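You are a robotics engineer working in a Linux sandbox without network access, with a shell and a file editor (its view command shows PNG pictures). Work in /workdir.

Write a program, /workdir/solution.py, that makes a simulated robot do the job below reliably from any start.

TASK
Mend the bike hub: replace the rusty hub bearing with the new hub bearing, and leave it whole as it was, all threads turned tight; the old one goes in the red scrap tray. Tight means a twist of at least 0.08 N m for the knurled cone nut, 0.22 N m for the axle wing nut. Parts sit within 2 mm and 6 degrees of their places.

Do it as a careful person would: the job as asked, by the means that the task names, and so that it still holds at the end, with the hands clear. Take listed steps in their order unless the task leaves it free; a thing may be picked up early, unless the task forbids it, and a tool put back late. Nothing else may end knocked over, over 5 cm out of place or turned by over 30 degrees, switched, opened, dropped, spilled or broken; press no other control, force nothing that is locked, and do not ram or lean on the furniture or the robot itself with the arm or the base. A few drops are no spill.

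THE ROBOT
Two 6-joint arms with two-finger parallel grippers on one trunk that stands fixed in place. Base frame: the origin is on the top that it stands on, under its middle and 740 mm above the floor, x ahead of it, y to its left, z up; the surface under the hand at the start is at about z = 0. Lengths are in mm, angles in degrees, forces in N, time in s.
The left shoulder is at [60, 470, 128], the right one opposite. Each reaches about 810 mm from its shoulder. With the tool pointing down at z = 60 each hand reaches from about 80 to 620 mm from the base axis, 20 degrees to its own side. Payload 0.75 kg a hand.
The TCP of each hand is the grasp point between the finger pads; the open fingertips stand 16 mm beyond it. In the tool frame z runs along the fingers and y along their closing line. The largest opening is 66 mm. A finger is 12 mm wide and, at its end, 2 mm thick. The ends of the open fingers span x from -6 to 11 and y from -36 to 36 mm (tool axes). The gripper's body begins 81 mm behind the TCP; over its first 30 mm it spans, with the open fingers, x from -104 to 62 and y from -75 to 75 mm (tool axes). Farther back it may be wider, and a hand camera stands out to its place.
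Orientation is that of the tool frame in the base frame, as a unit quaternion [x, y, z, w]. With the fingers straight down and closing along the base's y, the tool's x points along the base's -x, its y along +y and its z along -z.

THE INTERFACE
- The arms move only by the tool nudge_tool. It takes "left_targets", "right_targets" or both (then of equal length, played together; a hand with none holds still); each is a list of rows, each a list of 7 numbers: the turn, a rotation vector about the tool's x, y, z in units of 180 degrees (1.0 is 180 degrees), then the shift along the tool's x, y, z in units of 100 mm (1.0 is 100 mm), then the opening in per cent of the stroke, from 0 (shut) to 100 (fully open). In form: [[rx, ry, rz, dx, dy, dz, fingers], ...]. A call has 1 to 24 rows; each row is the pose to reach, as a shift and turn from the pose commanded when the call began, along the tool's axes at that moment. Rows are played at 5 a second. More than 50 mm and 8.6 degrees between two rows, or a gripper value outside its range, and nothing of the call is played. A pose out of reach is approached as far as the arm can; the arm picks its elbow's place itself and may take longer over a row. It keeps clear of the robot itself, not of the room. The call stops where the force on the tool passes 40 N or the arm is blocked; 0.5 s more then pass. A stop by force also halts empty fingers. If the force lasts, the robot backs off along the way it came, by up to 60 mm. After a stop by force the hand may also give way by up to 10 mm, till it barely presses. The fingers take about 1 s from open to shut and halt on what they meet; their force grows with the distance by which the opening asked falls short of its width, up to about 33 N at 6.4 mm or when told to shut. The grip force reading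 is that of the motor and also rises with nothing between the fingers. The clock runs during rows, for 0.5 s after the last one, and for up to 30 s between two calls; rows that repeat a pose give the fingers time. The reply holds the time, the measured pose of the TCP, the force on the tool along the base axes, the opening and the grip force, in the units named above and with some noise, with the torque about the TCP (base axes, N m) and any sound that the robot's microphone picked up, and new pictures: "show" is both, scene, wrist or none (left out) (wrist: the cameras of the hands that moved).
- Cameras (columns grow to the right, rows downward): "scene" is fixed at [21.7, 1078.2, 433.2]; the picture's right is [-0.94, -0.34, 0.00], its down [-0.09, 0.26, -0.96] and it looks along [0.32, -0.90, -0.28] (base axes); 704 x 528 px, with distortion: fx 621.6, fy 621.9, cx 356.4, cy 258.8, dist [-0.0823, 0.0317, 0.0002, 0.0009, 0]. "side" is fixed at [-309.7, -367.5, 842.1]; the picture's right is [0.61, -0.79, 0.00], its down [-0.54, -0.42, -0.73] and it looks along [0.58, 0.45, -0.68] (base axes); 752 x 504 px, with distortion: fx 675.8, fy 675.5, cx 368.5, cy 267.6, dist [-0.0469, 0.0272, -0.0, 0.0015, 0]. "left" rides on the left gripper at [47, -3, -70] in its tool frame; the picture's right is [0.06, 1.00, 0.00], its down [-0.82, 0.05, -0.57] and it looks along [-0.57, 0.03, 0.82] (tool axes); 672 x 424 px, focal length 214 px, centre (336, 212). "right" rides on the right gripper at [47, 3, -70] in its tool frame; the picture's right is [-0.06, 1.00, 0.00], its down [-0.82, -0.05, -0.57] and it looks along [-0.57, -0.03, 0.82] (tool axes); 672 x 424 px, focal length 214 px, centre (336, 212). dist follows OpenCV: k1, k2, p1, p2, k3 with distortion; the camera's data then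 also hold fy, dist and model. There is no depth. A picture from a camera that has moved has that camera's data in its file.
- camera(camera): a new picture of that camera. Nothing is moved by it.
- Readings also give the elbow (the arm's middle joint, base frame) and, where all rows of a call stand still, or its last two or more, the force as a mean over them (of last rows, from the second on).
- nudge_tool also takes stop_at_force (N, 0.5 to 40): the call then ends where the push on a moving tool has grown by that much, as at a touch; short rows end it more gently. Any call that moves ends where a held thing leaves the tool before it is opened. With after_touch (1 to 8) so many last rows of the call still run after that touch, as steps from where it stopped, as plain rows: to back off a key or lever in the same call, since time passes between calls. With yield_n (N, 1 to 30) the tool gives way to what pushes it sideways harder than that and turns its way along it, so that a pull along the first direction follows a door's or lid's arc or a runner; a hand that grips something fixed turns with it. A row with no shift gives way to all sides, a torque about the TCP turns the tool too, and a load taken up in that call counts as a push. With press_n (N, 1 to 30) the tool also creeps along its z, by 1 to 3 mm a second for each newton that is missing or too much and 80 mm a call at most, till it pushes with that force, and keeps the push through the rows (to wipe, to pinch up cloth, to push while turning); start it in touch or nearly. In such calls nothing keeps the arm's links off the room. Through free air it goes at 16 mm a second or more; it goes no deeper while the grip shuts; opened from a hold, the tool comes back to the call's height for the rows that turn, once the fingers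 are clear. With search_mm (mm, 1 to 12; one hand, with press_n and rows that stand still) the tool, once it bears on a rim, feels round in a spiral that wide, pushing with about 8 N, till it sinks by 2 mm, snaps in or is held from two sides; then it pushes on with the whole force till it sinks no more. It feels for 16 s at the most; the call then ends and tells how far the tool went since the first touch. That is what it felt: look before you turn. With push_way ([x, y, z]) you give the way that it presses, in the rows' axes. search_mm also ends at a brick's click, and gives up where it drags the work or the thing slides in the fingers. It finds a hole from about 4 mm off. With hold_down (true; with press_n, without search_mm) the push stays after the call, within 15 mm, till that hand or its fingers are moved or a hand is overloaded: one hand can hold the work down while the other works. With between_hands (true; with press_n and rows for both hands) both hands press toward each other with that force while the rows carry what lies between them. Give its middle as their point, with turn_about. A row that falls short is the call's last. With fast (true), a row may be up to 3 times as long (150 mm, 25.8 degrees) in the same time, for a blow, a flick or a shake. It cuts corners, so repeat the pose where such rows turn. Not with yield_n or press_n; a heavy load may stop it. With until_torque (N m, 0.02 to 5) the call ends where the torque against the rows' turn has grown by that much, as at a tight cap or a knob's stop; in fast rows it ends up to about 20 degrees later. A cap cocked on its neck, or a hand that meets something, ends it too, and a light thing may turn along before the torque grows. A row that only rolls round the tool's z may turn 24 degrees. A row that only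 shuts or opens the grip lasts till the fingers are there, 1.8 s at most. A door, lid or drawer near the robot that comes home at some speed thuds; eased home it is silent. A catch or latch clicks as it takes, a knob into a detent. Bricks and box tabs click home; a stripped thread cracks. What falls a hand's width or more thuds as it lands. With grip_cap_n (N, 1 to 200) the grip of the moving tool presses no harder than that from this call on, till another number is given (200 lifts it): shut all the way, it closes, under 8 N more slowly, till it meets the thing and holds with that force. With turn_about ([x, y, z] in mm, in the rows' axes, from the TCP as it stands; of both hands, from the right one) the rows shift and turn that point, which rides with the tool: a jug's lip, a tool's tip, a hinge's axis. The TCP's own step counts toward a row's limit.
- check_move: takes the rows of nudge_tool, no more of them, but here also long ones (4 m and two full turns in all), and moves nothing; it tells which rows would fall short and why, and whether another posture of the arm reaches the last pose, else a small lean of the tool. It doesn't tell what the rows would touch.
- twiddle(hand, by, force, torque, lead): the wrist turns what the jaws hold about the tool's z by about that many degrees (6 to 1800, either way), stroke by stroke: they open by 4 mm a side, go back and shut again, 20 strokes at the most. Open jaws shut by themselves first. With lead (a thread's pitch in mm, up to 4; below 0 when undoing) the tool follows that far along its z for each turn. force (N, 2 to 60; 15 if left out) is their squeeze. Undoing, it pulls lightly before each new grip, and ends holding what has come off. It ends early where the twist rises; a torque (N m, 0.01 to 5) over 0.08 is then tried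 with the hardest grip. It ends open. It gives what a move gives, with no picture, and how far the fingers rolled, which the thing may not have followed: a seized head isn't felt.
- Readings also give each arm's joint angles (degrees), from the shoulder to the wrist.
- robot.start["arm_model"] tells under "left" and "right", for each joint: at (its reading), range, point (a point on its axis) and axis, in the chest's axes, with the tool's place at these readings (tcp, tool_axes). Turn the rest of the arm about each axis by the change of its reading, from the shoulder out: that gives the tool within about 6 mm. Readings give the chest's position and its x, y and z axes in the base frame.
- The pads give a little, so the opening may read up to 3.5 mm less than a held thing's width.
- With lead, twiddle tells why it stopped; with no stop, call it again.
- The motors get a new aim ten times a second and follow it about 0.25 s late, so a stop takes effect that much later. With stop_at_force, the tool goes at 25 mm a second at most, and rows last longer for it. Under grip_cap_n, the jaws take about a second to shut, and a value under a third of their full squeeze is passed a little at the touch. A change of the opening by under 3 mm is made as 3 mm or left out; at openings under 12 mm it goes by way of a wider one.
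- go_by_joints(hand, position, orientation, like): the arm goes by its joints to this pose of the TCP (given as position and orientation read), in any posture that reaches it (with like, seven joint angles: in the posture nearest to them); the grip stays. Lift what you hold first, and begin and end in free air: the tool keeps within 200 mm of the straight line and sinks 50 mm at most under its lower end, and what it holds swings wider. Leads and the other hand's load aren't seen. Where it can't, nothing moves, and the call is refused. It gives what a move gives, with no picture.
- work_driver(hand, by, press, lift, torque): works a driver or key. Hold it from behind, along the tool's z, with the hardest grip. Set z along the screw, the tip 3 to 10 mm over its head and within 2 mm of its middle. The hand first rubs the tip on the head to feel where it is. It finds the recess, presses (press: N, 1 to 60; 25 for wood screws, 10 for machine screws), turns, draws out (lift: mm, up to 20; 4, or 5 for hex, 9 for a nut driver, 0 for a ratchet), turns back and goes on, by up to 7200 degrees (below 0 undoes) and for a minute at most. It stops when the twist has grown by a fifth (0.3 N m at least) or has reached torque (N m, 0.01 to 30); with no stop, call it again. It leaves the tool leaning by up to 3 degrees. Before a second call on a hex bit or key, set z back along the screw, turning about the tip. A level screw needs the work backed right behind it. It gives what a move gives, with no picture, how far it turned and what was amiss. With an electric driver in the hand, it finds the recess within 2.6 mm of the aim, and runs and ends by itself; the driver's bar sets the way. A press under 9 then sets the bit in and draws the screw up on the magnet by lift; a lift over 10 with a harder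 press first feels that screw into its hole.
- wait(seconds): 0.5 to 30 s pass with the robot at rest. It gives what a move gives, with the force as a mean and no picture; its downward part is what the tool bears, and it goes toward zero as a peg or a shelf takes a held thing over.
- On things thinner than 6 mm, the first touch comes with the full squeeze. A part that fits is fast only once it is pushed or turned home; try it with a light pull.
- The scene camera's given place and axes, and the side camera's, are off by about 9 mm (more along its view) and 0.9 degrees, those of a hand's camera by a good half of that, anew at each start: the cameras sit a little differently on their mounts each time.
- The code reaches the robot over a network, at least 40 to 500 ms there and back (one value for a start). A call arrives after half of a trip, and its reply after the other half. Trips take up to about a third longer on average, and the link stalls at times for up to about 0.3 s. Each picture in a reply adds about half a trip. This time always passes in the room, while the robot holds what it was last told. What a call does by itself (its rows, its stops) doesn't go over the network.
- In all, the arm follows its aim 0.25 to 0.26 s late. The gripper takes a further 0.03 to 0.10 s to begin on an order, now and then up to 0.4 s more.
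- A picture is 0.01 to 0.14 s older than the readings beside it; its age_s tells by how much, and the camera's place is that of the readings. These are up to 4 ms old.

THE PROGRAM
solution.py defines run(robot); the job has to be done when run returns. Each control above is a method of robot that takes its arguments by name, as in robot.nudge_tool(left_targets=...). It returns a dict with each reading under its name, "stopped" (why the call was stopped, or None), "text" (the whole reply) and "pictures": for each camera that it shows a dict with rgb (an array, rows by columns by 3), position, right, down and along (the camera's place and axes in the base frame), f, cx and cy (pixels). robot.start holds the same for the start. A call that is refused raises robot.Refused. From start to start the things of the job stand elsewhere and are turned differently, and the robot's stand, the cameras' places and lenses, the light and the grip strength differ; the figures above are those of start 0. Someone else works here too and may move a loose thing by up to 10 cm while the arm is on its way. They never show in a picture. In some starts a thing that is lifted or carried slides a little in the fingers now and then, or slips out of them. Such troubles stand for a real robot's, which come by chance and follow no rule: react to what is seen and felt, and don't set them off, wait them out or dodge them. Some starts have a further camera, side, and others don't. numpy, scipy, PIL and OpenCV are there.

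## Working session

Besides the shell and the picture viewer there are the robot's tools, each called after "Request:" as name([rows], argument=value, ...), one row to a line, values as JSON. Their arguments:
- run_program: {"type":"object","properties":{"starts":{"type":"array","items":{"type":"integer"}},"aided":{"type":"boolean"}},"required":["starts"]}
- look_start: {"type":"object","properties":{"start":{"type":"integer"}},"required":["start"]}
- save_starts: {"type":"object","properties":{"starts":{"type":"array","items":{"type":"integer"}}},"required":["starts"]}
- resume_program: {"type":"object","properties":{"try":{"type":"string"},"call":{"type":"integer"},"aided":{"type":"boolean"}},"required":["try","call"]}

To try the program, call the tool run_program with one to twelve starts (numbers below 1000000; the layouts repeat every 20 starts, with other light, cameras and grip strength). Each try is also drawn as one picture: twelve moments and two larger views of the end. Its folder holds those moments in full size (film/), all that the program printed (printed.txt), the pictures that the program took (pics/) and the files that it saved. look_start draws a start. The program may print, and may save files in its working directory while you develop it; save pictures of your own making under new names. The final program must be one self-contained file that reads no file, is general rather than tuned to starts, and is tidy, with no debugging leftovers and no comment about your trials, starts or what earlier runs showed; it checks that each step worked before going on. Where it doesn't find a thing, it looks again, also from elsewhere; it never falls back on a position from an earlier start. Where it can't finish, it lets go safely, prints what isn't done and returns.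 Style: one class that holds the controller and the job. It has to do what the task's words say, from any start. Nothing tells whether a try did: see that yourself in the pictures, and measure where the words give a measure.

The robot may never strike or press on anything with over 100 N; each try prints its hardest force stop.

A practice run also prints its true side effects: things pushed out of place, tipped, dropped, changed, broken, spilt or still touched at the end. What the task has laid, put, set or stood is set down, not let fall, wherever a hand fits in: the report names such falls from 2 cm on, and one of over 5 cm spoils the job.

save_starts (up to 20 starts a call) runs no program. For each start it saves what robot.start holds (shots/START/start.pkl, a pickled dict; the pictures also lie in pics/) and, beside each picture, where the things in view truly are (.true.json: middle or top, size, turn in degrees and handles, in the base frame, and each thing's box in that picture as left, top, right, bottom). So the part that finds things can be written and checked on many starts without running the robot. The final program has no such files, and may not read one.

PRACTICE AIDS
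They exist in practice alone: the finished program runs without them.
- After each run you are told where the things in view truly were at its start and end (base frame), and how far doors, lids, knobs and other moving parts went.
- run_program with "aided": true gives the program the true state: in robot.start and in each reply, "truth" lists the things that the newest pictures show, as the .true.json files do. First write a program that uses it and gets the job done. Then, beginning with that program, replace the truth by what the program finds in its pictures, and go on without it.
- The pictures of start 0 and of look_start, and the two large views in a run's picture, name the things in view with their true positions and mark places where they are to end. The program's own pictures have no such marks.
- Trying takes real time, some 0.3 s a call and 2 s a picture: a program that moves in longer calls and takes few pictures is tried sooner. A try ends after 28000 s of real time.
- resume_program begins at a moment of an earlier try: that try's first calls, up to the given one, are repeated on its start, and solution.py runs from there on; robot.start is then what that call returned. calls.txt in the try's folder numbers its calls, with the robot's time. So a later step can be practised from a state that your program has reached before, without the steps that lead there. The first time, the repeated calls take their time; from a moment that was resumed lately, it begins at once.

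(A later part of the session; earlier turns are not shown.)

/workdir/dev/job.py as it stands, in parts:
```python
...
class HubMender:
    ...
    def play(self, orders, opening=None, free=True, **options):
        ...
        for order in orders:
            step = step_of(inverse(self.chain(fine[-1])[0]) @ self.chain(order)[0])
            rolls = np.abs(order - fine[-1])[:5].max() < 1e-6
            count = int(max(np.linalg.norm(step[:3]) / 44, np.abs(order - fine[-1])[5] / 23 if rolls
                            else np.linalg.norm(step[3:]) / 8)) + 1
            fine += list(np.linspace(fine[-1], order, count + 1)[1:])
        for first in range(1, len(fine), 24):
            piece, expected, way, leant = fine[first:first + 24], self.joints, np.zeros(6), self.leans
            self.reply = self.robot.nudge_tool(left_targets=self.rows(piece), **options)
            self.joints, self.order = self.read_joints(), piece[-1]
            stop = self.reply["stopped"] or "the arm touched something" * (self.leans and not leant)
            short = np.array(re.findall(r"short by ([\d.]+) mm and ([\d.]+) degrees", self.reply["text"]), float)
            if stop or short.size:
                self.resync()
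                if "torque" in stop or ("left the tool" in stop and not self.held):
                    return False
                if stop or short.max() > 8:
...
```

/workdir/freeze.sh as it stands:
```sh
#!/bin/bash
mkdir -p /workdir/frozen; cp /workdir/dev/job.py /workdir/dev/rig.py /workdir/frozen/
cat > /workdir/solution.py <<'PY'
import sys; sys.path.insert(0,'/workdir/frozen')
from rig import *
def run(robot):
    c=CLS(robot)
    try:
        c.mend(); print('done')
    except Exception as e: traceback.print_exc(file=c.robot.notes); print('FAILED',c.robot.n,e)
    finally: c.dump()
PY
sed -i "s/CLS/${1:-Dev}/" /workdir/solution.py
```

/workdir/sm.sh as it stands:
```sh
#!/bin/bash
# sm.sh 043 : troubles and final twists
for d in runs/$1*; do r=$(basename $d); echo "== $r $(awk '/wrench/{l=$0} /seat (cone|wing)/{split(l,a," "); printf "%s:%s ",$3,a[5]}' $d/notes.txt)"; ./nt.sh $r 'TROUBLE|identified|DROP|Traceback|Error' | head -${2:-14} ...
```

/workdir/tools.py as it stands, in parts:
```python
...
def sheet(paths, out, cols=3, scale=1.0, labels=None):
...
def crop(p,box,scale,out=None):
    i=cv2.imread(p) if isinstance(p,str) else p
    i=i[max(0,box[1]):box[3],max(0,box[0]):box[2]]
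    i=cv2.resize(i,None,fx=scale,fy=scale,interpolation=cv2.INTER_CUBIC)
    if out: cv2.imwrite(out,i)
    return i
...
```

View /workdir/tmp/a.png

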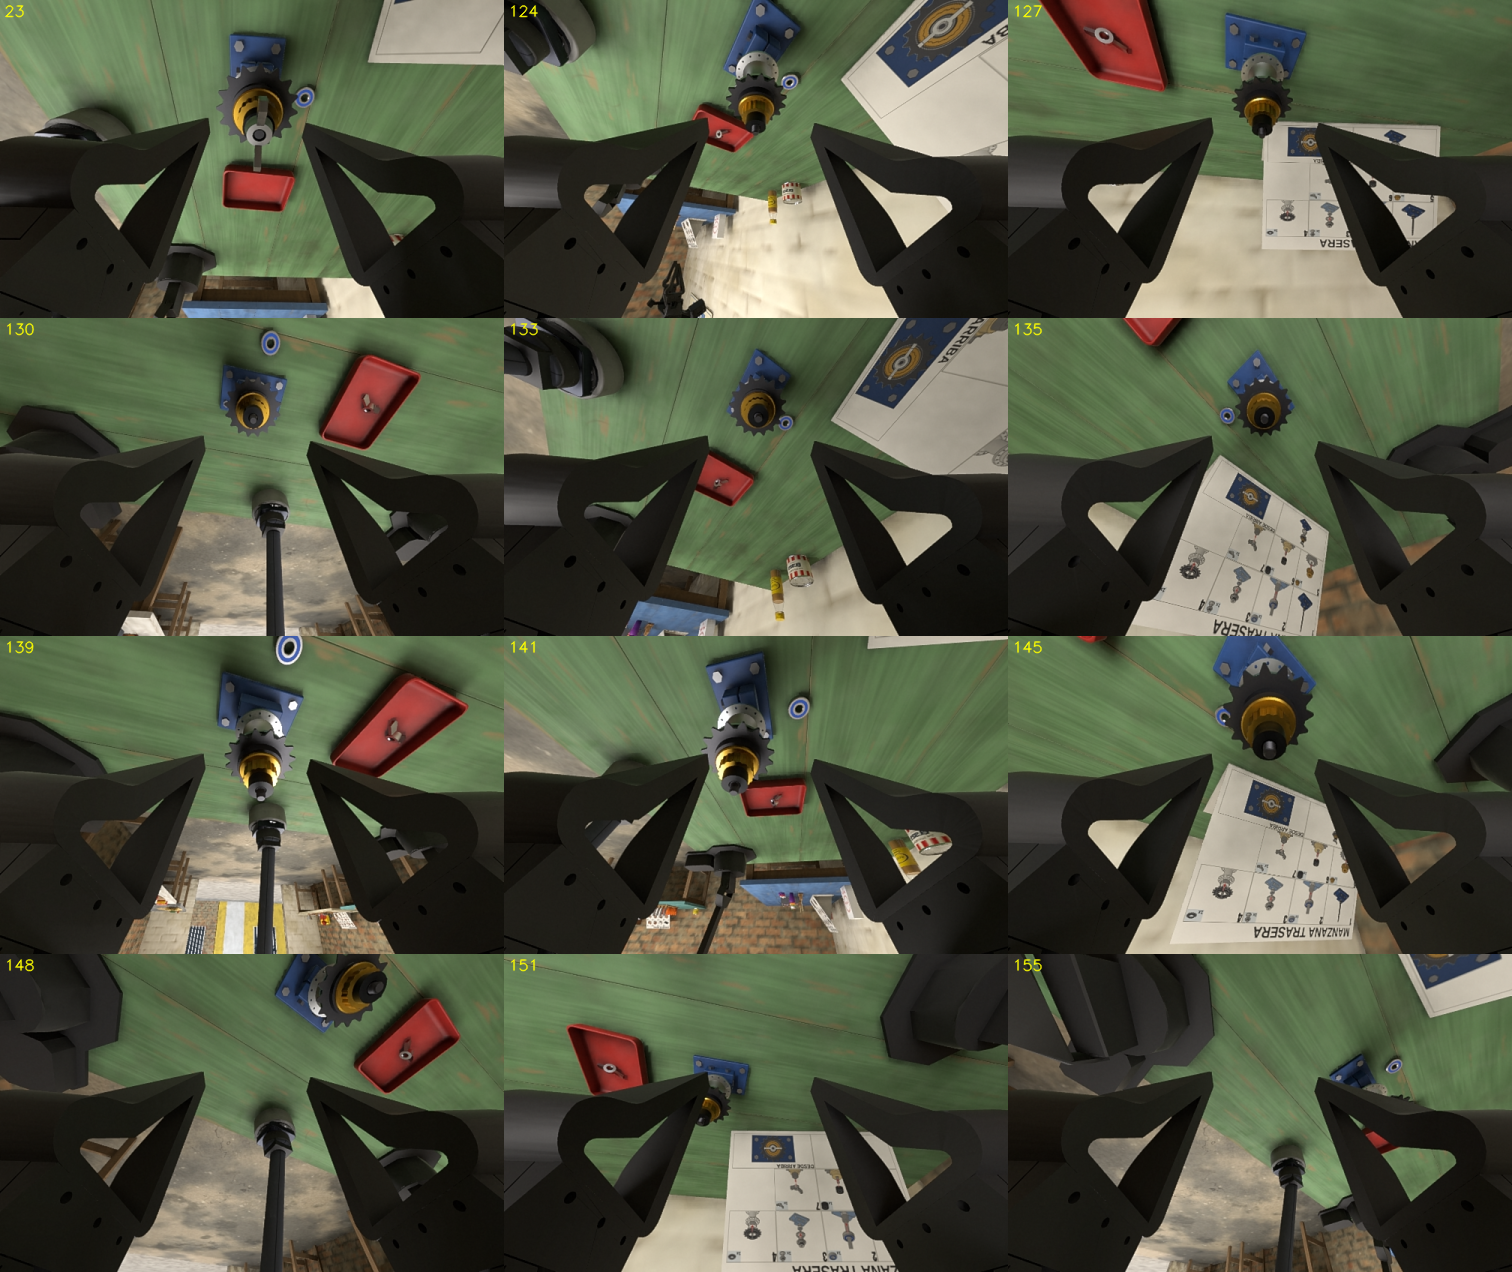

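```bash
cd /workdir; ./freeze.sh Dev
```

```text
(no output)
```

Request:
run_program(starts=[319,312,318,316])

```text
start 319: the program ran to its end; ended at 1197 s after 591 calls; force stops 0; side effects: none; picture: runs/055_start319/film.png
truly, at the start (base frame, mm): new hub bearing middle [335.0, 86.0, 5.0], turned 15.0 degrees; flanged hub shell middle [260.0, 100.0, 93.0], turned -90.0 degrees; three-lug sprocket middle [260.0, 100.0, 123.0], turned -90.0 degrees; axle spacer middle [260.0, 100.0, 150.0], turned -90.0 degrees; knurled cone nut middle [260.0, 100.0, 137.0], turned -90.0 degrees; axle wing nut middle [260.0, 100.0, 166.0], turned -90.0 degrees; scrap top [277.0, -106.0, 4.0], turned -4.0 degrees; bike hub leaflet middle [471.0, 358.0, 133.0], turned -81.0 degrees
truly, at the end (base frame, mm): new hub bearing middle [335.0, 86.0, 5.0], turned 15.0 degrees; flanged hub shell middle [332.0, 355.0, 27.0], turned -31.0 degrees; three-lug sprocket middle [52.0, 183.0, 6.0], turned -121.0 degrees; axle spacer middle [229.0, 227.0, 6.0], turned 30.0 degrees; knurled cone nut middle [147.0, 20.0, 8.0], turned 144.0 degrees; axle wing nut middle [135.0, 118.0, 10.0], turned -150.0 degrees; rusty hub bearing middle [260.0, 100.0, 60.0], turned -90.0 degrees; scrap top [277.0, -106.0, 4.0], turned -4.0 degrees; bike hub leaflet middle [471.0, 358.0, 133.0], turned -81.0 degrees; red scrap tray middle [277.0, -106.0, 13.0], turned -4.0 degrees
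Gave up, as the hub shell was not found. Not done: remove the hub shell, remove the rusty bearing, install the new bearing, install the hub shell, install the sprocket, install the cone nut, install the spacer, install the wing nut, discard the rusty bearing.
done

start 312: the program ran to its end; ended at 1791 s after 1013 calls; force stops 0; side effects: none; picture: runs/055_start312/film.png
truly, at the start (base frame, mm): new hub bearing middle [214.0, 185.0, 5.0], turned -45.0 degrees; flanged hub shell middle [260.0, 100.0, 93.0], turned -90.0 degrees; three-lug sprocket middle [260.0, 100.0, 123.0], turned -90.0 degrees; axle spacer middle [260.0, 100.0, 150.0], turned -90.0 degrees; knurled cone nut middle [260.0, 100.0, 137.0], turned -90.0 degrees; axle wing nut middle [260.0, 100.0, 166.0], turned -90.0 degrees; scrap top [255.0, -190.0, 4.0], turned -90.0 degrees; bike hub leaflet middle [508.0, 402.0, 133.0], turned -94.0 degrees; red scrap tray middle [255.0, -190.0, 13.0], turned -90.0 degrees
truly, at the end (base frame, mm): new hub bearing middle [260.0, 100.0, 60.0], turned 165.0 degrees; flanged hub shell middle [260.0, 100.0, 93.0], turned -90.0 degrees; three-lug sprocket middle [261.0, 100.0, 123.0], turned -90.0 degrees; axle spacer middle [260.0, 100.0, 150.0], turned -90.0 degrees; knurled cone nut middle [260.0, 100.0, 137.0], turned 28.0 degrees; axle wing nut middle [260.0, 100.0, 166.0], turned -125.0 degrees; rusty hub bearing middle [255.0, -183.0, 9.0], turned -90.0 degrees; scrap top [256.0, -190.0, 4.0], turned -90.0 degrees; red scrap tray middle [256.0, -190.0, 13.0], turned -90.0 degrees
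The hub is mended, both nuts are tight and the rusty bearing is in the tray.
done

start 318: the program ran to its end; ended at 1079 s after 582 calls; force stops 0; side effects: none; picture: runs/055_start318/film.png
truly, at the start (base frame, mm): new hub bearing middle [334.0, -13.0, 5.0], turned -130.0 degrees; flanged hub shell middle [260.0, 100.0, 93.0], turned -90.0 degrees; three-lug sprocket middle [260.0, 100.0, 123.0], turned -90.0 degrees; axle spacer middle [260.0, 100.0, 150.0], turned -90.0 degrees; knurled cone nut middle [260.0, 100.0, 137.0], turned -90.0 degrees; axle wing nut middle [260.0, 100.0, 166.0], turned -90.0 degrees; scrap top [255.0, -190.0, 4.0], turned -90.0 degrees; red scrap tray middle [255.0, -190.0, 13.0], turned -90.0 degrees; bike hub leaflet middle [596.0, 278.0, 133.0], turned -93.0 degrees
truly, at the end (base frame, mm): new hub bearing middle [260.0, 100.0, 60.0], turned -129.0 degrees; flanged hub shell middle [260.0, 100.0, 93.0], turned -89.0 degrees; three-lug sprocket middle [261.0, 99.0, 123.0], turned -87.0 degrees; axle spacer middle [260.0, 100.0, 150.0], turned -105.0 degrees; knurled cone nut middle [260.0, 100.0, 137.0], turned -107.0 degrees; axle wing nut middle [260.0, 100.0, 166.0], turned 56.0 degrees; rusty hub bearing middle [253.0, -183.0, 9.0], turned -120.0 degrees; scrap top [255.0, -190.0, 4.0], turned -90.0 degrees; red scrap tray middle [255.0, -190.0, 13.0], turned -90.0 degrees
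The hub is mended, both nuts are tight and the rusty bearing is in the tray.
done

start 316: the program ran to its end; ended at 1020 s after 588 calls; force stops 0; side effects: none; picture: runs/055_start316/film.png
truly, at the start (base frame, mm): new hub bearing middle [306.0, 201.0, 5.0], turned 14.0 degrees; flanged hub shell middle [160.0, 200.0, 93.0], turned -90.0 degrees; three-lug sprocket middle [160.0, 200.0, 123.0], turned -90.0 degrees; axle spacer middle [160.0, 200.0, 150.0], turned -90.0 degrees; knurled cone nut middle [160.0, 200.0, 137.0], turned -90.0 degrees; axle wing nut middle [160.0, 200.0, 166.0], turned -90.0 degrees; scrap top [155.0, -90.0, 4.0], turned -90.0 degrees; bike hub leaflet middle [461.0, 470.0, 133.0], turned -110.0 degrees; chain oil bottle middle [580.0, -340.0, 80.0], turned -106.0 degrees
truly, at the end (base frame, mm): new hub bearing middle [160.0, 200.0, 60.0], turned -15.0 degrees; flanged hub shell middle [160.0, 200.0, 93.0], turned -90.0 degrees; three-lug sprocket middle [160.0, 199.0, 123.0], turned -89.0 degrees; axle spacer middle [160.0, 200.0, 150.0], turned -90.0 degrees; knurled cone nut middle [160.0, 200.0, 137.0], turned -2.0 degrees; axle wing nut middle [160.0, 200.0, 166.0], turned 46.0 degrees; rusty hub bearing middle [154.0, -120.0, 9.0], turned -75.0 degrees; scrap top [155.0, -98.0, 4.0], turned -90.0 degrees; red scrap tray middle [155.0, -98.0, 13.0], turned -90.0 degrees; chain oil bottle middle [580.0, -340.0, 80.0], turned -106.0 degrees
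The hub is mended, both nuts are tight and the rusty bearing is in the tray.
done
```

```bash
cd /workdir; cp tmp/solution_055.py solution.py; ./sm.sh 055 30; cat nt.sh
```

```text
== 055_start312 cone:0.42 wing:0.42 
[90] TROUBLE wing stopped in row 5 (left hand): the held thing left the tool
[117] identified wing [69 -8 7] 120 0 0.43
[168] identified wing [142 79 7] 98 0 0.49
[177] TROUBLE wing the fingers missed the wing nut
[205] identified wing [69 15 7] 120 0 0.32
[257] identified wing [144 69 7] 98 0 0.47
[279] TROUBLE wing a pose is out of reach
[307] identified wing [143 97 7] 98 0 0.46
[398] identified wing [138 71 7] 98 0 0.47
[407] identified wing [ 22 -33 9 ] 180 0 0.22
[472] TROUBLE wing a pose is out of reach
[501] identified wing [126 22 8] 0 0 0.49
== 055_start316 cone:0.35 wing:0.43 
== 055_start318 cone:0.44 wing:0.46 
== 055_start319 
[229] TROUBLE shell stopped in row 15 (left hand): the held thing left the tool
[244] identified shell [194 263 36. ] 180 0 0.60
[272] identified shell [353 359 38] 161 0 0.24
[312] TROUBLE shell the fingers missed the hub shell
[355] identified shell [351 359 36. ] 180 0 0.25
[364] TROUBLE shell the fingers missed the hub shell
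[375] identified shell [342 357 36. ] 180 0 0.21
[375] identified shell [523 90 36. ] 0 0 0.23
[384] identified shell [ 9 24 28 ] 90 0 0.26
[428] identified shell [353 360 38] 159 0 0.23
[428] TROUBLE shell the hub shell is out of reach
[438] identified shell [ -3 -43 36. ] 0 0 0.22
[442] identified shell [ -1 -41 36. ] 180 0 0.24
[442] identified shell [ -50 -195 28] 90 0 0.42
[453] TROUBLE shell the fingers missed the hub shell
[495] identified shell [346 356 36. ] 180 0 0.23
[502] TROUBLE shell the fingers missed the hub shell
[509] identified shell [588 26 36. ] 0 0 0.23
[513] identified shell [355 366 36. ] 180 0 0.25
[556] identified shell [340 357 36. ] 180 0 0.22
[556] TROUBLE shell the hub shell is out of reach
[589] TROUBLE shell the hub shell was not found
#!/bin/bash
# nt.sh run [pattern]
grep -E "${2:-TROUBLE|DROP|identified|truth|grip|set down|MARK}" runs/$1/notes.txt | sed 's/; the commanded.*//; s/  */ /g; s/\.[0-9][0-9]*\([] ]\)/\1/g' | cut -c1-130
```

```bash
cd /workdir; awk -F'[][]' '$2>=215 && $2<=330' runs/055_start319/notes.txt | sed 's/; the commanded.*//; s/  */ /g' | cut -c1-150 | head -90
```

```text
[215] match sprocket [ 50.6 181.99 1.41] -29.94 [-0.72 -0.06 1.41 -0.05 -0.09 0.16] 0.87 1.00
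[215] MARK remove shell 215 t 346.20 wall 347 cpu 13
[216] grip shell -90.00 0.00 76.41
[219] match shell [258.87 101.73 55.68] 0.70 [ 0.05 -0.12 -1.32 0.18 0.06 0.7 ] 0.87 1.00
[219] calibrate [ 0.07 0.11 -0.96 0.15 0.02 0.01] 0.91
[221] calibrate [ 0.03 -0.23 -0.32 0.07 0. 0.02] 0.89
[227] lifted 189.04 [-5.8, 11.9, -9.2] 40.30
[228] held shell [ 1.98 0.14 71.17] [ 0.13 -1.11 -0.48 -0.8 0.04 0.27] 0.84 40.30
[228] calibrate [ 0.01 0.11 -0.06 0.01 0. 0. ] 1.00
[229] TROUBLE shell stopped in row 15 (left hand): the held thing left the tool
[237] lay shell [194.65 262.79 51.18] [0.55 0.06 0.68 0.49] 2.50 14.34
[237] lay shell [45.93 45.53 53.34] [-0.06 -0. -0.04 -0.03] 123.33 20.63
[237] lay shell [436.57 159.54 26.91] [0.08 0.12 0.08 0.19] 16.93 -13.41
[237] lay shell [412.88 191.41 54.45] [-0.08 0.07 -0.09 -0.14] 113.33 21.97
[237] lay shell [395.96 333.46 30. ] [ 0.2 0.24 0.2 -0.05] 35.06 -11.55
[237] lay shell [396.01 405.76 5.01] [0.24 0.33 0.14 0.04] 173.51 -32.35
[237] lay shell [369.23 374.47 94.6 ] [0.12 0.12 0.14 0.07] 72.00 58.20
[244] lay shell [194.43 263.56 36.8 ] [0.4 0.07 0.6 0.55] 180.00 0.80
[244] match shell [199.56 265.32 1.11] 20.90 [ 0.34 0.71 1.11 0.01 0.12 -0.1 ] 0.46 1.00
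[244] match shell [197.64 259.9 -0.62] 43.96 [-0.31 -0.57 -0.62 -0.11 0.04 1.96] 0.49 0.79
[244] match shell [195.79 267.34 -1.04] 36.64 [ 0.13 -0.33 -1.04 0.04 0.03 0.64] 0.54 1.00
[244] edges [0.46 0.49 0.54] [0. 0. 0.] [ 3.77 -2.03 2.15 1.85 -7.45 0.42 0. 0. 0. ]
[244] identified shell [194.35 263.71 36. ] 180.00 0.68 0.60
[244] MARK remove shell 244 t 408.40 wall 405 cpu 21
[244] grip shell turning 60.00 50.00 130.00 25.15
[257] set down shell [310.23 326.22 29.08] 89.75 [-3.6, 0.5, 13.1]
[261] match shell [308.93 332.96 -0.69] -179.49 [-0.77 0.91 -0.69 -0.01 -0.03 0.35] 0.29 0.92
[268] lay shell [330.26 356.06 23.29] [0.09 0.32 0.1 0.22] 93.31 -5.82
[268] lay shell [50.46 39.18 53.54] [-0.07 -0.01 -0.05 0.06] 53.59 12.47
[268] lay shell [436.07 157.68 23.92] [0.07 0.12 0.09 0.17] 18.00 -16.56
[268] lay shell [426.18 179.26 51.73] [-0.08 0.1 -0.08 0.06] 23.13 10.69
[268] lay shell [228. 228. 5.] [-0.42 -0.38 -0.42 -0.45] 108.85 -27.02
[268] lay shell [395.63 334.26 29.49] [ 0.08 0.2 0.1 -0. ] 140.20 -7.22
[268] lay shell [414.72 247.98 32.68] [ 0.26 -0.04 0.21 0.18] 31.06 -8.58
[272] lay shell [353.37 359.96 36.21] [0.1 0.18 0.17 0.24] 161.64 -2.41
[272] match shell [335.38 337.67 -0.07] -10.75 [ 1.79 -1.3 -0.07 0.02 -0.05 1.25] 0.20 0.79
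[272] match shell [328.43 350.33 1.42] 17.02 [-0.14 1.1 1.42 -0.07 -0.05 -0.98] 0.27 1.00
[272] edges [0.2 0.27] [0. 0.] [ 6.95 -12.65 -1.49 0. 0. 0. ]
[272] identified shell [353.37 359.96 38.62] 161.64 0.32 0.24
[303] lay shell [101.81 372.6 49.26] [-0.15 -0.08 -0.1 -0.15] 30.83 8.02
[303] lay shell [ 53.32 181.79 4.16] [-0.21 -0.14 -0.19 -0.18] 45.60 -37.68
[303] lay shell [437.98 167.05 27.01] [0.31 0.38 0.23 0.3 ] 90.41 -1.29
[303] lay shell [15.75 -6.68 9.49] [ 0.2 0.24 0.2 -0. ] 122.92 -23.20
[303] lay shell [127.62 425.63 22.37] [-0.05 0.05 -0.13 -0.19] 165.15 -16.06
[303] lay shell [276. 128. 5.] [-0.24 -0.24 -0.24 -0.27] 0.00 -31.00
[303] lay shell [228. 232. 5.] [-0.42 -0.39 -0.42 -0.47] 90.00 -23.20
[303] grip shell turning -167.11 50.60 145.00 14.93
[312] TROUBLE shell the fingers missed the hub shell
[317] lay shell [434.15 165.64 29. ] [0.28 0.39 0.26 0.25] 22.76 -12.00
[317] lay shell [452.82 151.18 5. ] [0.1 0.2 0.1 0.2] 17.95 -35.47
[317] lay shell [436.76 161.73 29. ] [0.3 0.4 0.2 0.26] 18.00 -11.48
[317] lay shell [451.75 151.39 4.99] [0.06 0.19 0.03 0.2 ] 18.00 -35.49
[317] lay shell [357.24 515.2 37. ] [0.18 0.22 0.19 0.26] 110.21 4.82
[317] lay shell [338.53 356.21 5. ] [0.08 0.11 0.08 0.08] 117.09 -27.69
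[317] lay shell [423.06 167.11 45. ] [0.24 0.18 0.2 0.28] 19.06 4.38
```

```bash
cd /workdir; awk '$1>=224 && $1<=275' runs/055_start319/trace.txt | sed 's/nudge_tool //; s/q=\[[^]]*\]//; s/left_targets/n/' | cut -c1-230
```

```text
224 t=356.4 w=357 {'n': 1} p=[256.3, 91.1, 127.8] F=[-0.8, 1.4, -0.4] M=[0.27, 0.02, -0.04] gap=50.0,0.0  []
225 t=357.2 w=357 {'n': 1} p=[258.9, 92.3, 127.6] F=[1.7, -3.9, 0.2] M=[-0.06, -0.01, 0.04] gap=50.0,0.0  []
226 t=358.7 w=360 {'n': 1} p=[257.7, 92.0, 127.5] F=[1.2, -3.6, 0.0] M=[0.02, 0.05, 0.0] gap=40.3,32.7  []
227 t=362.9 w=365 {'n': 18} p=[257.1, 94.8, 259.4] F=[-5.8, 11.9, -9.2] M=[-0.28, -0.09, -0.01] gap=40.3,32.9  []
228 t=363.7 w=367 {'n': 1, 'show': 'wrist'} p=[257.1, 94.7, 259.5] F=[-5.6, 11.4, -9.1] M=[-0.26, -0.04, -0.02] gap=40.3,32.6  []
229 t=368.2 w=371 {'n': 17} p=[292.1, 288.9, 154.6] F=[2.3, -1.7, 2.6] M=[0.1, 0.21, 0.01] gap=0.0,16.8  ['heard: thud', 'stopped in row 15 (left hand): the held thing left the tool; the commanded pose is now the measured one']
230 t=369.6 w=372 {'n': 2} p=[292.2, 288.8, 154.6] F=[0.5, -1.5, 2.2] M=[0.09, 0.21, 0.02] gap=20.2,0.0  []
231 t=371.1 w=374 {'n': 5} p=[291.6, 288.3, 192.6] F=[1.4, 0.0, -5.4] M=[-0.22, -0.16, -0.01] gap=20.2,0.0  []
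232 t=372.3 w=374 {'n': 3} p=[291.7, 287.9, 245.7] F=[-5.5, 4.7, -6.3] M=[-0.07, -0.24, 0.01] gap=65.9,0.1  []
233 t=373.1 w=375 {'n': 1, 'show': 'wrist'} p=[291.7, 287.8, 246.0] F=[-6.1, 4.6, -6.0] M=[-0.05, -0.29, 0.01] gap=65.9,0.0  []
234 t=377.0 w=378 {'n': 16} p=[294.1, 289.3, 251.4] F=[0.9, -0.4, -4.3] M=[-0.25, -0.16, -0.01] gap=65.9,0.1  []
235 t=377.8 w=379 {'n': 1, 'show': 'wrist'} p=[294.2, 289.3, 251.5] F=[1.9, -1.0, -3.8] M=[-0.22, -0.14, -0.06] gap=65.9,0.0  []
236 t=381.7 w=381 {'n': 16} p=[292.9, 288.1, 249.6] F=[3.2, -0.6, 1.9] M=[-0.03, 0.16, -0.01] gap=65.9,0.1  []
237 t=382.5 w=382 {'n': 1, 'show': 'wrist'} p=[292.8, 288.1, 249.6] F=[2.0, -1.9, 0.4] M=[-0.03, 0.12, -0.06] gap=65.9,0.1  []
238 t=392.6 w=392 {'n': 24} p=[240.6, 269.0, 222.2] F=[6.6, -6.8, 3.0] M=[0.07, -0.06, 0.01] gap=65.9,0.0  []
239 t=395.7 w=394 {'n': 13} p=[219.4, 262.9, 127.5] F=[1.3, -0.9, 4.3] M=[0.25, 0.14, -0.05] gap=65.9,0.0  []
240 t=396.5 w=395 {'n': 1, 'show': 'wrist'} p=[219.3, 263.0, 127.4] F=[1.0, 0.5, 4.3] M=[0.24, 0.12, -0.09] gap=65.9,0.1  []
241 t=401.6 w=398 {'n': 22} p=[182.9, 274.5, 126.5] F=[1.8, 0.2, 4.8] M=[0.19, 0.2, 0.05] gap=65.9,0.0  []
242 t=402.4 w=399 {'n': 1, 'show': 'wrist'} p=[182.8, 274.6, 126.4] F=[0.6, 0.9, 3.5] M=[0.15, 0.21, -0.03] gap=65.9,0.0  []
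243 t=407.6 w=403 {'n': 22} p=[181.0, 243.9, 134.0] F=[0.5, -1.0, 4.4] M=[0.24, 0.19, 0.08] gap=65.9,0.0  []
244 t=408.4 w=404 {'n': 1, 'show': 'wrist'} p=[181.0, 244.0, 133.9] F=[1.2, 0.1, 3.7] M=[0.22, 0.16, 0.1] gap=65.9,0.1  []
245 t=414.5 w=409 {'n': 19} p=[200.7, 270.2, 106.0] F=[1.9, 0.8, 4.5] M=[0.03, 0.18, -0.22] gap=65.9,0.0  []
246 t=415.3 w=410 {'n': 1, 'show': 'wrist'} p=[200.6, 270.2, 105.9] F=[0.8, 0.4, 4.5] M=[0.03, 0.17, -0.24] gap=65.9,0.0  []
247 t=417.0 w=411 {'n': 5} p=[201.7, 273.0, 70.6] F=[0.5, -0.3, 5.3] M=[-0.04, 0.19, -0.22] gap=65.9,0.1  []
248 t=417.7 w=412 {'n': 1, 'show': 'wrist'} p=[201.6, 273.0, 70.4] F=[0.6, 0.5, 5.1] M=[-0.02, 0.17, -0.22] gap=65.9,0.2  []
249 t=418.6 w=413 {'n': 1} p=[200.7, 272.4, 66.6] F=[1.6, 1.1, 4.7] M=[-0.07, 0.22, -0.21] gap=65.9,0.0  []
250 t=420.1 w=414 {'n': 1} p=[200.8, 272.0, 65.6] F=[-0.9, 2.5, 4.2] M=[-0.03, -0.02, -0.01] gap=53.6,32.1  []
251 t=421.9 w=415 {'n': 6} p=[200.8, 271.9, 94.5] F=[0.8, -2.4, -9.9] M=[0.01, -0.22, 0.22] gap=53.6,32.7  []
252 t=422.7 w=417 {'n': 1, 'show': 'wrist'} p=[201.0, 271.8, 94.7] F=[0.8, -1.6, -9.9] M=[0.02, -0.21, 0.24] gap=53.6,32.4  []
253 t=428.6 w=423 {'n': 24} p=[291.1, 288.0, 75.4] F=[-0.7, -1.0, 2.4] M=[0.11, 0.19, 0.2] gap=53.6,32.5  []
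254 t=429.4 w=424 {'n': 1, 'show': 'wrist'} p=[291.0, 288.1, 75.2] F=[-0.3, -0.4, 2.6] M=[0.07, 0.16, 0.18] gap=53.6,32.3  []
255 t=431.0 w=426 {'n': 5} p=[310.1, 322.7, 42.7] F=[-0.8, -1.8, 2.5] M=[0.09, 0.13, 0.23] gap=53.6,32.8  []
256 t=432.4 w=427 {'n': 4} p=[310.2, 322.8, 35.7] F=[-1.3, 0.9, 9.4] M=[-0.09, 0.25, 0.1] gap=53.6,32.5  []
257 t=433.4 w=428 {'n': 2} p=[310.3, 322.7, 35.6] F=[-3.6, 0.5, 13.1] M=[-0.05, 0.27, 0.1] gap=53.6,33.0  []
258 t=434.4 w=429 {'n': 2} p=[310.0, 322.7, 34.1] F=[0.6, -3.3, -5.7] M=[-0.27, 0.03, -0.03] gap=65.9,0.1  []
259 t=436.8 w=430 {'n': 9} p=[295.1, 298.4, 68.7] F=[0.9, 0.0, -6.4] M=[-0.18, -0.14, -0.19] gap=65.9,0.0  []
260 t=438.4 w=431 {'n': 5} p=[294.9, 301.1, 102.4] F=[1.2, -0.1, -5.8] M=[-0.2, -0.1, -0.19] gap=65.9,0.0  []
261 t=439.1 w=432 {'n': 1, 'show': 'wrist'} p=[295.0, 301.0, 102.5] F=[0.8, -1.2, -6.3] M=[-0.18, -0.11, -0.15] gap=65.9,0.1  []
262 t=444.9 w=436 {'n': 24} p=[252.8, 257.1, 217.1] F=[0.2, -0.7, -4.2] M=[0.27, 0.03, 0.1] gap=65.9,0.0  []
263 t=449.1 w=438 {'n': 18} p=[293.7, 287.1, 250.5] F=[0.4, -1.5, -2.9] M=[0.27, 0.15, 0.02] gap=65.9,0.1  []
264 t=449.9 w=439 {'n': 1, 'show': 'wrist'} p=[293.8, 287.0, 250.7] F=[1.2, -1.0, -2.9] M=[0.23, 0.14, 0.03] gap=65.9,0.1  []
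265 t=453.8 w=442 {'n': 16} p=[294.1, 288.3, 248.3] F=[-2.6, 1.2, -0.4] M=[0.02, -0.1, -0.02] gap=65.9,0.0  []
266 t=454.6 w=443 {'n': 1, 'show': 'wrist'} p=[294.1, 288.3, 248.3] F=[-2.4, 1.2, 0.1] M=[0.02, -0.1, -0.04] gap=65.9,0.1  []
267 t=458.4 w=445 {'n': 16} p=[294.1, 287.8, 248.7] F=[5.2, -3.5, 1.5] M=[0.05, 0.25, -0.03] gap=65.9,0.0  []
268 t=459.2 w=446 {'n': 1, 'show': 'wrist'} p=[294.0, 287.8, 248.7] F=[4.1, -3.1, 1.0] M=[0.04, 0.19, -0.01] gap=65.9,0.1  []
269 t=468.1 w=456 {'n': 19} p=[295.3, 367.5, 117.9] F=[-0.3, -1.0, 5.1] M=[0.23, 0.22, -0.03] gap=65.9,0.0  []
270 t=468.9 w=457 {'n': 1, 'show': 'wrist'} p=[295.3, 367.5, 117.8] F=[-0.9, -0.1, 4.3] M=[0.18, 0.2, 0.02] gap=65.9,0.2  []
271 t=473.4 w=460 {'n': 19} p=[298.6, 321.6, 111.4] F=[-0.7, -1.9, 5.8] M=[0.18, 0.18, 0.16] gap=65.9,0.0  []
272 t=474.2 w=461 {'n': 1, 'show': 'wrist'} p=[298.6, 321.7, 111.3] F=[-0.6, -1.1, 4.4] M=[0.15, 0.15, 0.16] gap=65.9,0.0  []
273 t=480.6 w=466 {'n': 24} p=[207.2, 190.7, 234.1] F=[-2.0, 5.6, -1.8] M=[0.19, -0.03, 0.02] gap=65.9,0.1  []
274 t=482.8 w=467 {'n': 8} p=[158.4, 153.3, 247.2] F=[-1.7, 7.3, -4.3] M=[0.06, -0.11, 0.01] gap=65.9,0.0  []
275 t=483.5 w=468 {'n': 1, 'show': 'wrist'} p=[158.4, 153.2, 247.3] F=[-1.3, 6.4, -4.1] M=[0.07, -0.07, 0.03] gap=65.9,0.0  []
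```

```bash
cd /workdir; awk '$1>=82 && $1<=92' runs/055_start312/trace.txt | sed 's/nudge_tool //; s/q=\[[^]]*\]//; s/left_targets/n/' | cut -c1-230;  grep -vE "lay |match |edges|calibrate" runs/055_start312/notes.txt | awk -F'[][]' '$2>=80 && $2<=520' | sed 's/; the commanded.*//; s/  */ /g' | cut -c1-150 | head -90
```

```text
82 t=151.8 w=151 {'n': 4} p=[255.4, 98.5, 184.3] F=[-1.3, 4.1, -5.7] M=[-0.26, -0.11, 0.01] gap=16.0,29.1  []
83 t=153.3 w=152 {'n': 4} p=[255.3, 98.3, 186.8] F=[-0.4, 1.7, -5.4] M=[-0.28, -0.12, -0.02] gap=16.0,29.2  []
84 t=154.8 w=154 {'n': 4} p=[255.3, 98.9, 188.4] F=[-1.5, 2.1, -6.1] M=[-0.27, -0.1, -0.02] gap=16.0,29.5  []
85 t=155.7 w=155 {'n': 1, 'show': 'wrist'} p=[255.3, 98.8, 188.7] F=[-1.5, 1.1, -4.7] M=[-0.26, -0.11, 0.0] gap=16.0,29.1  []
86 t=157.3 w=157 {'n': 4} p=[255.9, 97.5, 204.4] F=[-3.5, 6.5, -2.7] M=[0.07, -0.02, 0.04] gap=16.0,29.2  []
87 t=158.1 w=159 {'n': 1, 'show': 'wrist'} p=[255.8, 97.4, 204.5] F=[-2.3, 4.4, -1.6] M=[0.27, 0.05, 0.03] gap=16.0,28.9  []
88 check_move {'stopped': None, 'text': 'every row is in reach', 'every row is in reach': '', 'pictures': {}}
89 check_move {'stopped': None, 'text': 'every row is in reach', 'every row is in reach': '', 'pictures': {}}
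90 t=161.1 w=162 {'n': 24} p=[243.3, 90.9, 213.9] F=[-0.7, 0.6, -1.0] M=[0.03, -0.05, -0.02] gap=0.0,23.0  ['heard: thud', 'stopped in row 5 (left hand): the held thing left the tool; the commanded pose is now the measured one']
91 t=162.4 w=163 {'n': 2} p=[243.3, 90.9, 213.9] F=[-0.5, 1.8, 0.7] M=[0.04, -0.07, 0.02] gap=20.0,0.1  []
92 t=164.1 w=165 {'n': 5} p=[243.3, 91.4, 250.9] F=[-5.6, 10.0, -7.2] M=[-0.28, -0.07, -0.04] gap=20.0,0.0  []
[81] undo 164.10 [ -0.11 -0.17 181.5 ] 152.60 -0.04 [0.7, -0.5, -0.1] 16.00
[82] pull 3 3.00 [-1.3, 4.1, -5.7] 16.00
[83] pull 6 5.47 [-0.4, 1.7, -5.4] 16.00
[84] pull 9 7.07 [-1.5, 2.1, -6.1] 16.00
[85] held wing [-0.34 -0.03 16.79] [ 0.32 0.02 0.61 0.08 -0.14 8.11] 0.90 16.00
[86] lifted 188.12 [-3.5, 6.5, -2.7] 16.00
[87] held wing [-0.35 -0.02 16.78] [ 0.33 0.03 0.63 0.13 -0.16 8.18] 0.90 16.00
[90] TROUBLE wing stopped in row 5 (left hand): the held thing left the tool
[117] identified wing [69.21 -8.71 7.24] 120.00 0.58 0.43
[117] MARK remove wing 117 t 224.20 wall 223 cpu 18
[118] grip wing rough 180.00 28.00 101.05 18.68
[129] held wing [ 5.47 -0.34 18.62] [ 0.32 0.35 0.35 -0.21 2. 0.24] 0.36 11.10
[129] held wide [-3.99 1.19 29.45] [-13.16 -1.33 -4.61 0.8 8.2 0.93] 0.43
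[134] held wing [ 4.31 -0.05 18.9 ] [-0.83 0.04 0.66 0.05 -1.53 -0.47] 0.28 11.10
[134] held wide [-3.85 0.09 18.71] [-7.9 -0.14 4.75 -0.08 12.74 -1.62] 0.50
[138] set down wing [144.8 69.9 0.25] 0.49 [-0.8, 2.5, 11.9]
[168] identified wing [142.21 79.77 7.93] 98.00 0.58 0.49
[169] grip wing turning 175.26 13.00 85.00 15.81
[177] TROUBLE wing the fingers missed the wing nut
[205] identified wing [69.8 15.33 7.24] 120.00 0.42 0.32
[205] MARK remove wing 205 t 389.40 wall 365 cpu 37
[206] grip wing rough -165.00 38.00 156.22 23.51
[227] set down wing [146.13 68.39 1.87] 0.40 [-2.1, 4.9, 11.6]
[257] identified wing [144.58 69.01 7.93] 98.00 0.63 0.47
[258] grip wing turning 135.39 2.00 100.00 5.26
[278] set down wing [144.22 77.34 4.33] 54.09 [-0.5, 1.0, 7.2]
[279] TROUBLE wing a pose is out of reach
[307] identified wing [143.74 97.96 7.93] 98.00 0.56 0.46
[348] MARK remove wing 348 t 650.60 wall 588 cpu 73
[349] grip wing rough -135.00 0.00 98.00 19.77
[360] held wing [ 1.41 -0.56 19.25] [-0. 0.8 -0.15 -0.21 -0. -0. ] 0.33 11.20
[360] held wide [-7.71 -0.91 31.58] [ -6.67 -5.36 -12.52 -3.08 2.66 0.02] 0.27
[364] held wing [ 1.44 -0.69 19.31] [-0.08 0.91 -0.2 -0.2 -0.08 -1.04] 0.36 11.20
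[364] held wide [-7.64 -0.78 31.62] [ -6.53 -5.39 -12.56 -3.1 2.66 0.03] 0.27
[368] set down wing [144.04 69.87 -0.58] 0.08 [0.4, 0.5, 14.1]
[398] identified wing [138.27 71.61 7.93] 98.00 0.59 0.47
[407] identified wing [ 22.46 -33.98 9.5 ] 180.00 0.14 0.22
[446] grip wing turning 120.92 13.00 85.00 15.98
[471] set down wing [124.37 22.76 2.81] 29.85 [4.0, -5.0, 7.7]
[472] TROUBLE wing a pose is out of reach
[501] identified wing [126.38 22.21 8.92] 0.00 0.59 0.49
[501] MARK remove wing 501 t 932.30 wall 842 cpu 111
[502] grip wing usual 60.59 0.00 0.00 10.59
[512] held wing [ 0.09 -0.02 18.38] [-0.17 -0.02 0.2 0.12 0.65 0.41] 0.87 15.40
[517] held wing [ 0.75 -0.06 19.41] [-0.82 -0.07 -0.83 0.16 0.69 0.42] 0.84 14.80
[520] set down wing [145.4 69.58 1.05] 0.16 [0.8, -2.9, 13.9]
```

```bash
cd /workdir; for d in runs/04[1-6]_* runs/05[135]_*; do [ -f $d/notes.txt ] || continue; n=$(grep -c "left the tool\|slipped out\|shifted in" $d/notes.txt); [ $n -gt 0 ] && echo "$(basename $d) $(grep "left the tool\|slipped out\|shifted in" $d/notes.txt | awk '{printf "%s%s(%s) ", $1,$3, ($0~/left the/)?"out r"$7:(($0~/shifted/)?"shift":"slip")}')"; done; ls -d runs/04[1-6]_* runs/05[135]_* | wc -l
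```

```text
041_start100 [220]old(out r17) 
041_start103 [244]old(out r9) 
041_start107 [525]wing(out r3) 
041_start109 [213]old(out r13) 
041_start111 [87]wing(out r14) 
042_start111 [408]cone(shift) 
051_start120 [221]old(out r17) [340]sprocket(out r1) 
051_start121 [216]old(out r10) [338]sprocket(out r6) 
051_start122 [201]sprocket(out r7) 
051_start123 [232]old(out r17) [361]shell(out r7) 
051_start127 [181]sprocket(out r3) [205]sprocket(out r6) [283]old(out r17) [303]old(out r9) 
053_start129 [224]old(out r5) 
053_start141 [365]cone(out r4) 
053_start142 [225]sprocket(out r17) [506]shell(out r22) [696]shell(shift) [1039]spacer(out r8) [1136]wing(shift) 
055_start312 [90]wing(out r5) 
055_start319 [229]shell(out r15) 
42
```

```bash
cd /workdir; python3 - <<'EOF'
import sys,glob,json; sys.path.insert(0,'dev')
from tools import *
fs=sorted(glob.glob('runs/054_start319/pics/*_left.png')); ns=[int(f.split('/')[-1][:3]) for f in fs]
sel=[n for n in ns if 173<=n<=262]
sheet([crop(f'runs/054_start319/pics/{n:03d}_left.png',(120,0,552,270),1) for n in sel],'tmp/a.png',5,0.7,sel)
EOF
```

```text
(no output)
```

View /workdir/tmp/a.png

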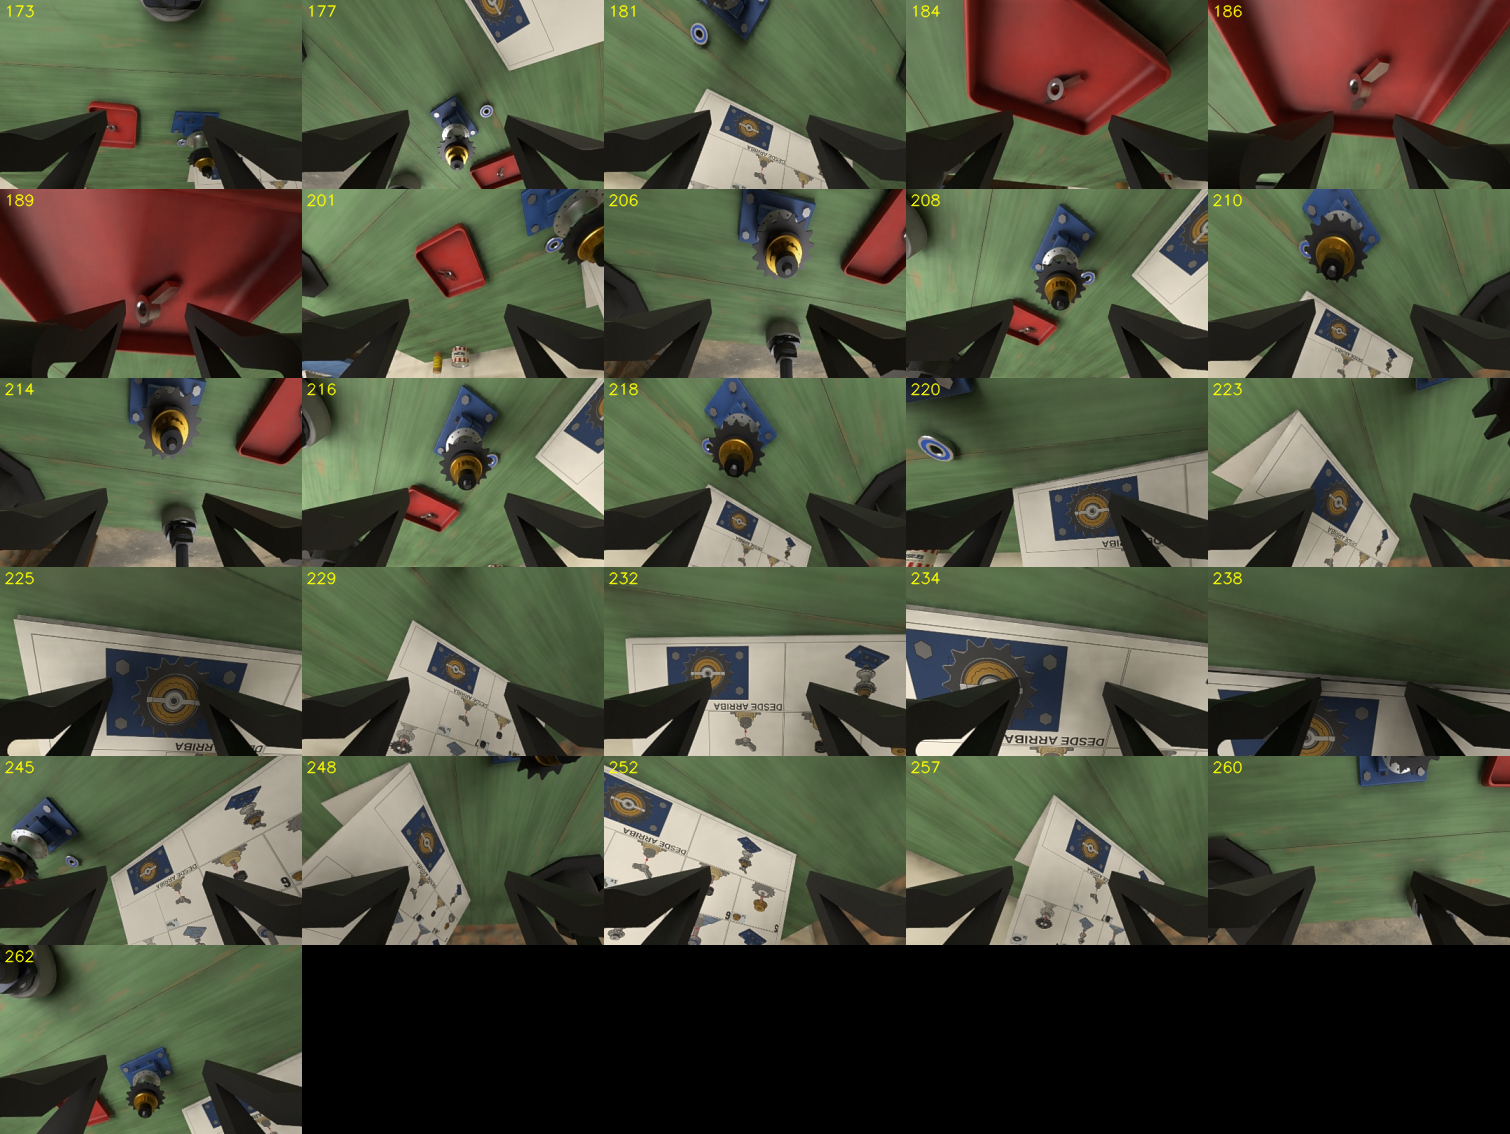

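```bash
cd /workdir; cat show.py | head -30; python3 show.py 055_start319 261,264,266,268,270,272 0.75 full nodots
```

```text
import sys; sys.path.insert(0,'/workdir/dev')
from rig import *; from tools import sheet
V=views_of(sys.argv[1]); print([v['n'] for v in V])
sel=sys.argv[2] if len(sys.argv)>2 else 'all'
if '-' in sel: a,b=map(int,sel.split('-')); V=[v for v in V if a<=v['n']<=b]
elif sel!='all': V=[v for v in V if v['n'] in [int(a) for a in sel.split(',')]]
sc=float(sys.argv[3]) if len(sys.argv)>3 else 2
box=(0,0,672,424) if len(sys.argv)>4 and sys.argv[4]=='full' else tuple(int(a) for a in sys.argv[4].split(',')) if len(sys.argv)>4 else (216,20,456,280)
sheet([overlay(v['picture']['rgb'],[] if len(sys.argv)>5 else v['drawn'],sc,box) for v in V],'tmp/a.png',max(1,min(len(V),int(1950/((box[2]-box[0])*sc)))),labels=[v['n'] for v in V])
[0, 2, 4, 6, 8, 10, 12, 14, 19, 101, 103, 108, 115, 119, 122, 125, 127, 132, 135, 138, 180, 182, 187, 194, 198, 200, 204, 208, 215, 219, 221, 228, 233, 235, 237, 240, 242, 244, 246, 248, 252, 254, 261, 264, 266, 268, 270, 272, 275, 277, 281, 285, 287, 289, 292, 296, 300, 303, 306, 309, 317, 319, 321, 325, 329, 332, 335, 338, 342, 346, 348, 351, 353, 355, 358, 361, 369, 371, 373, 375, 380, 384, 388, 390, 394, 398, 400, 402, 407, 411, 415, 418, 422, 426, 428, 434, 438, 442, 447, 450, 460, 462, 466, 470, 472, 475, 478, 482, 486, 488, 491, 493, 495, 498, 500, 507, 509, 511, 513, 516, 518, 522, 526, 528, 530, 535, 539, 543, 546, 550, 554, 556, 561, 563, 567, 571, 573, 575, 578, 582, 586, 589]
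```

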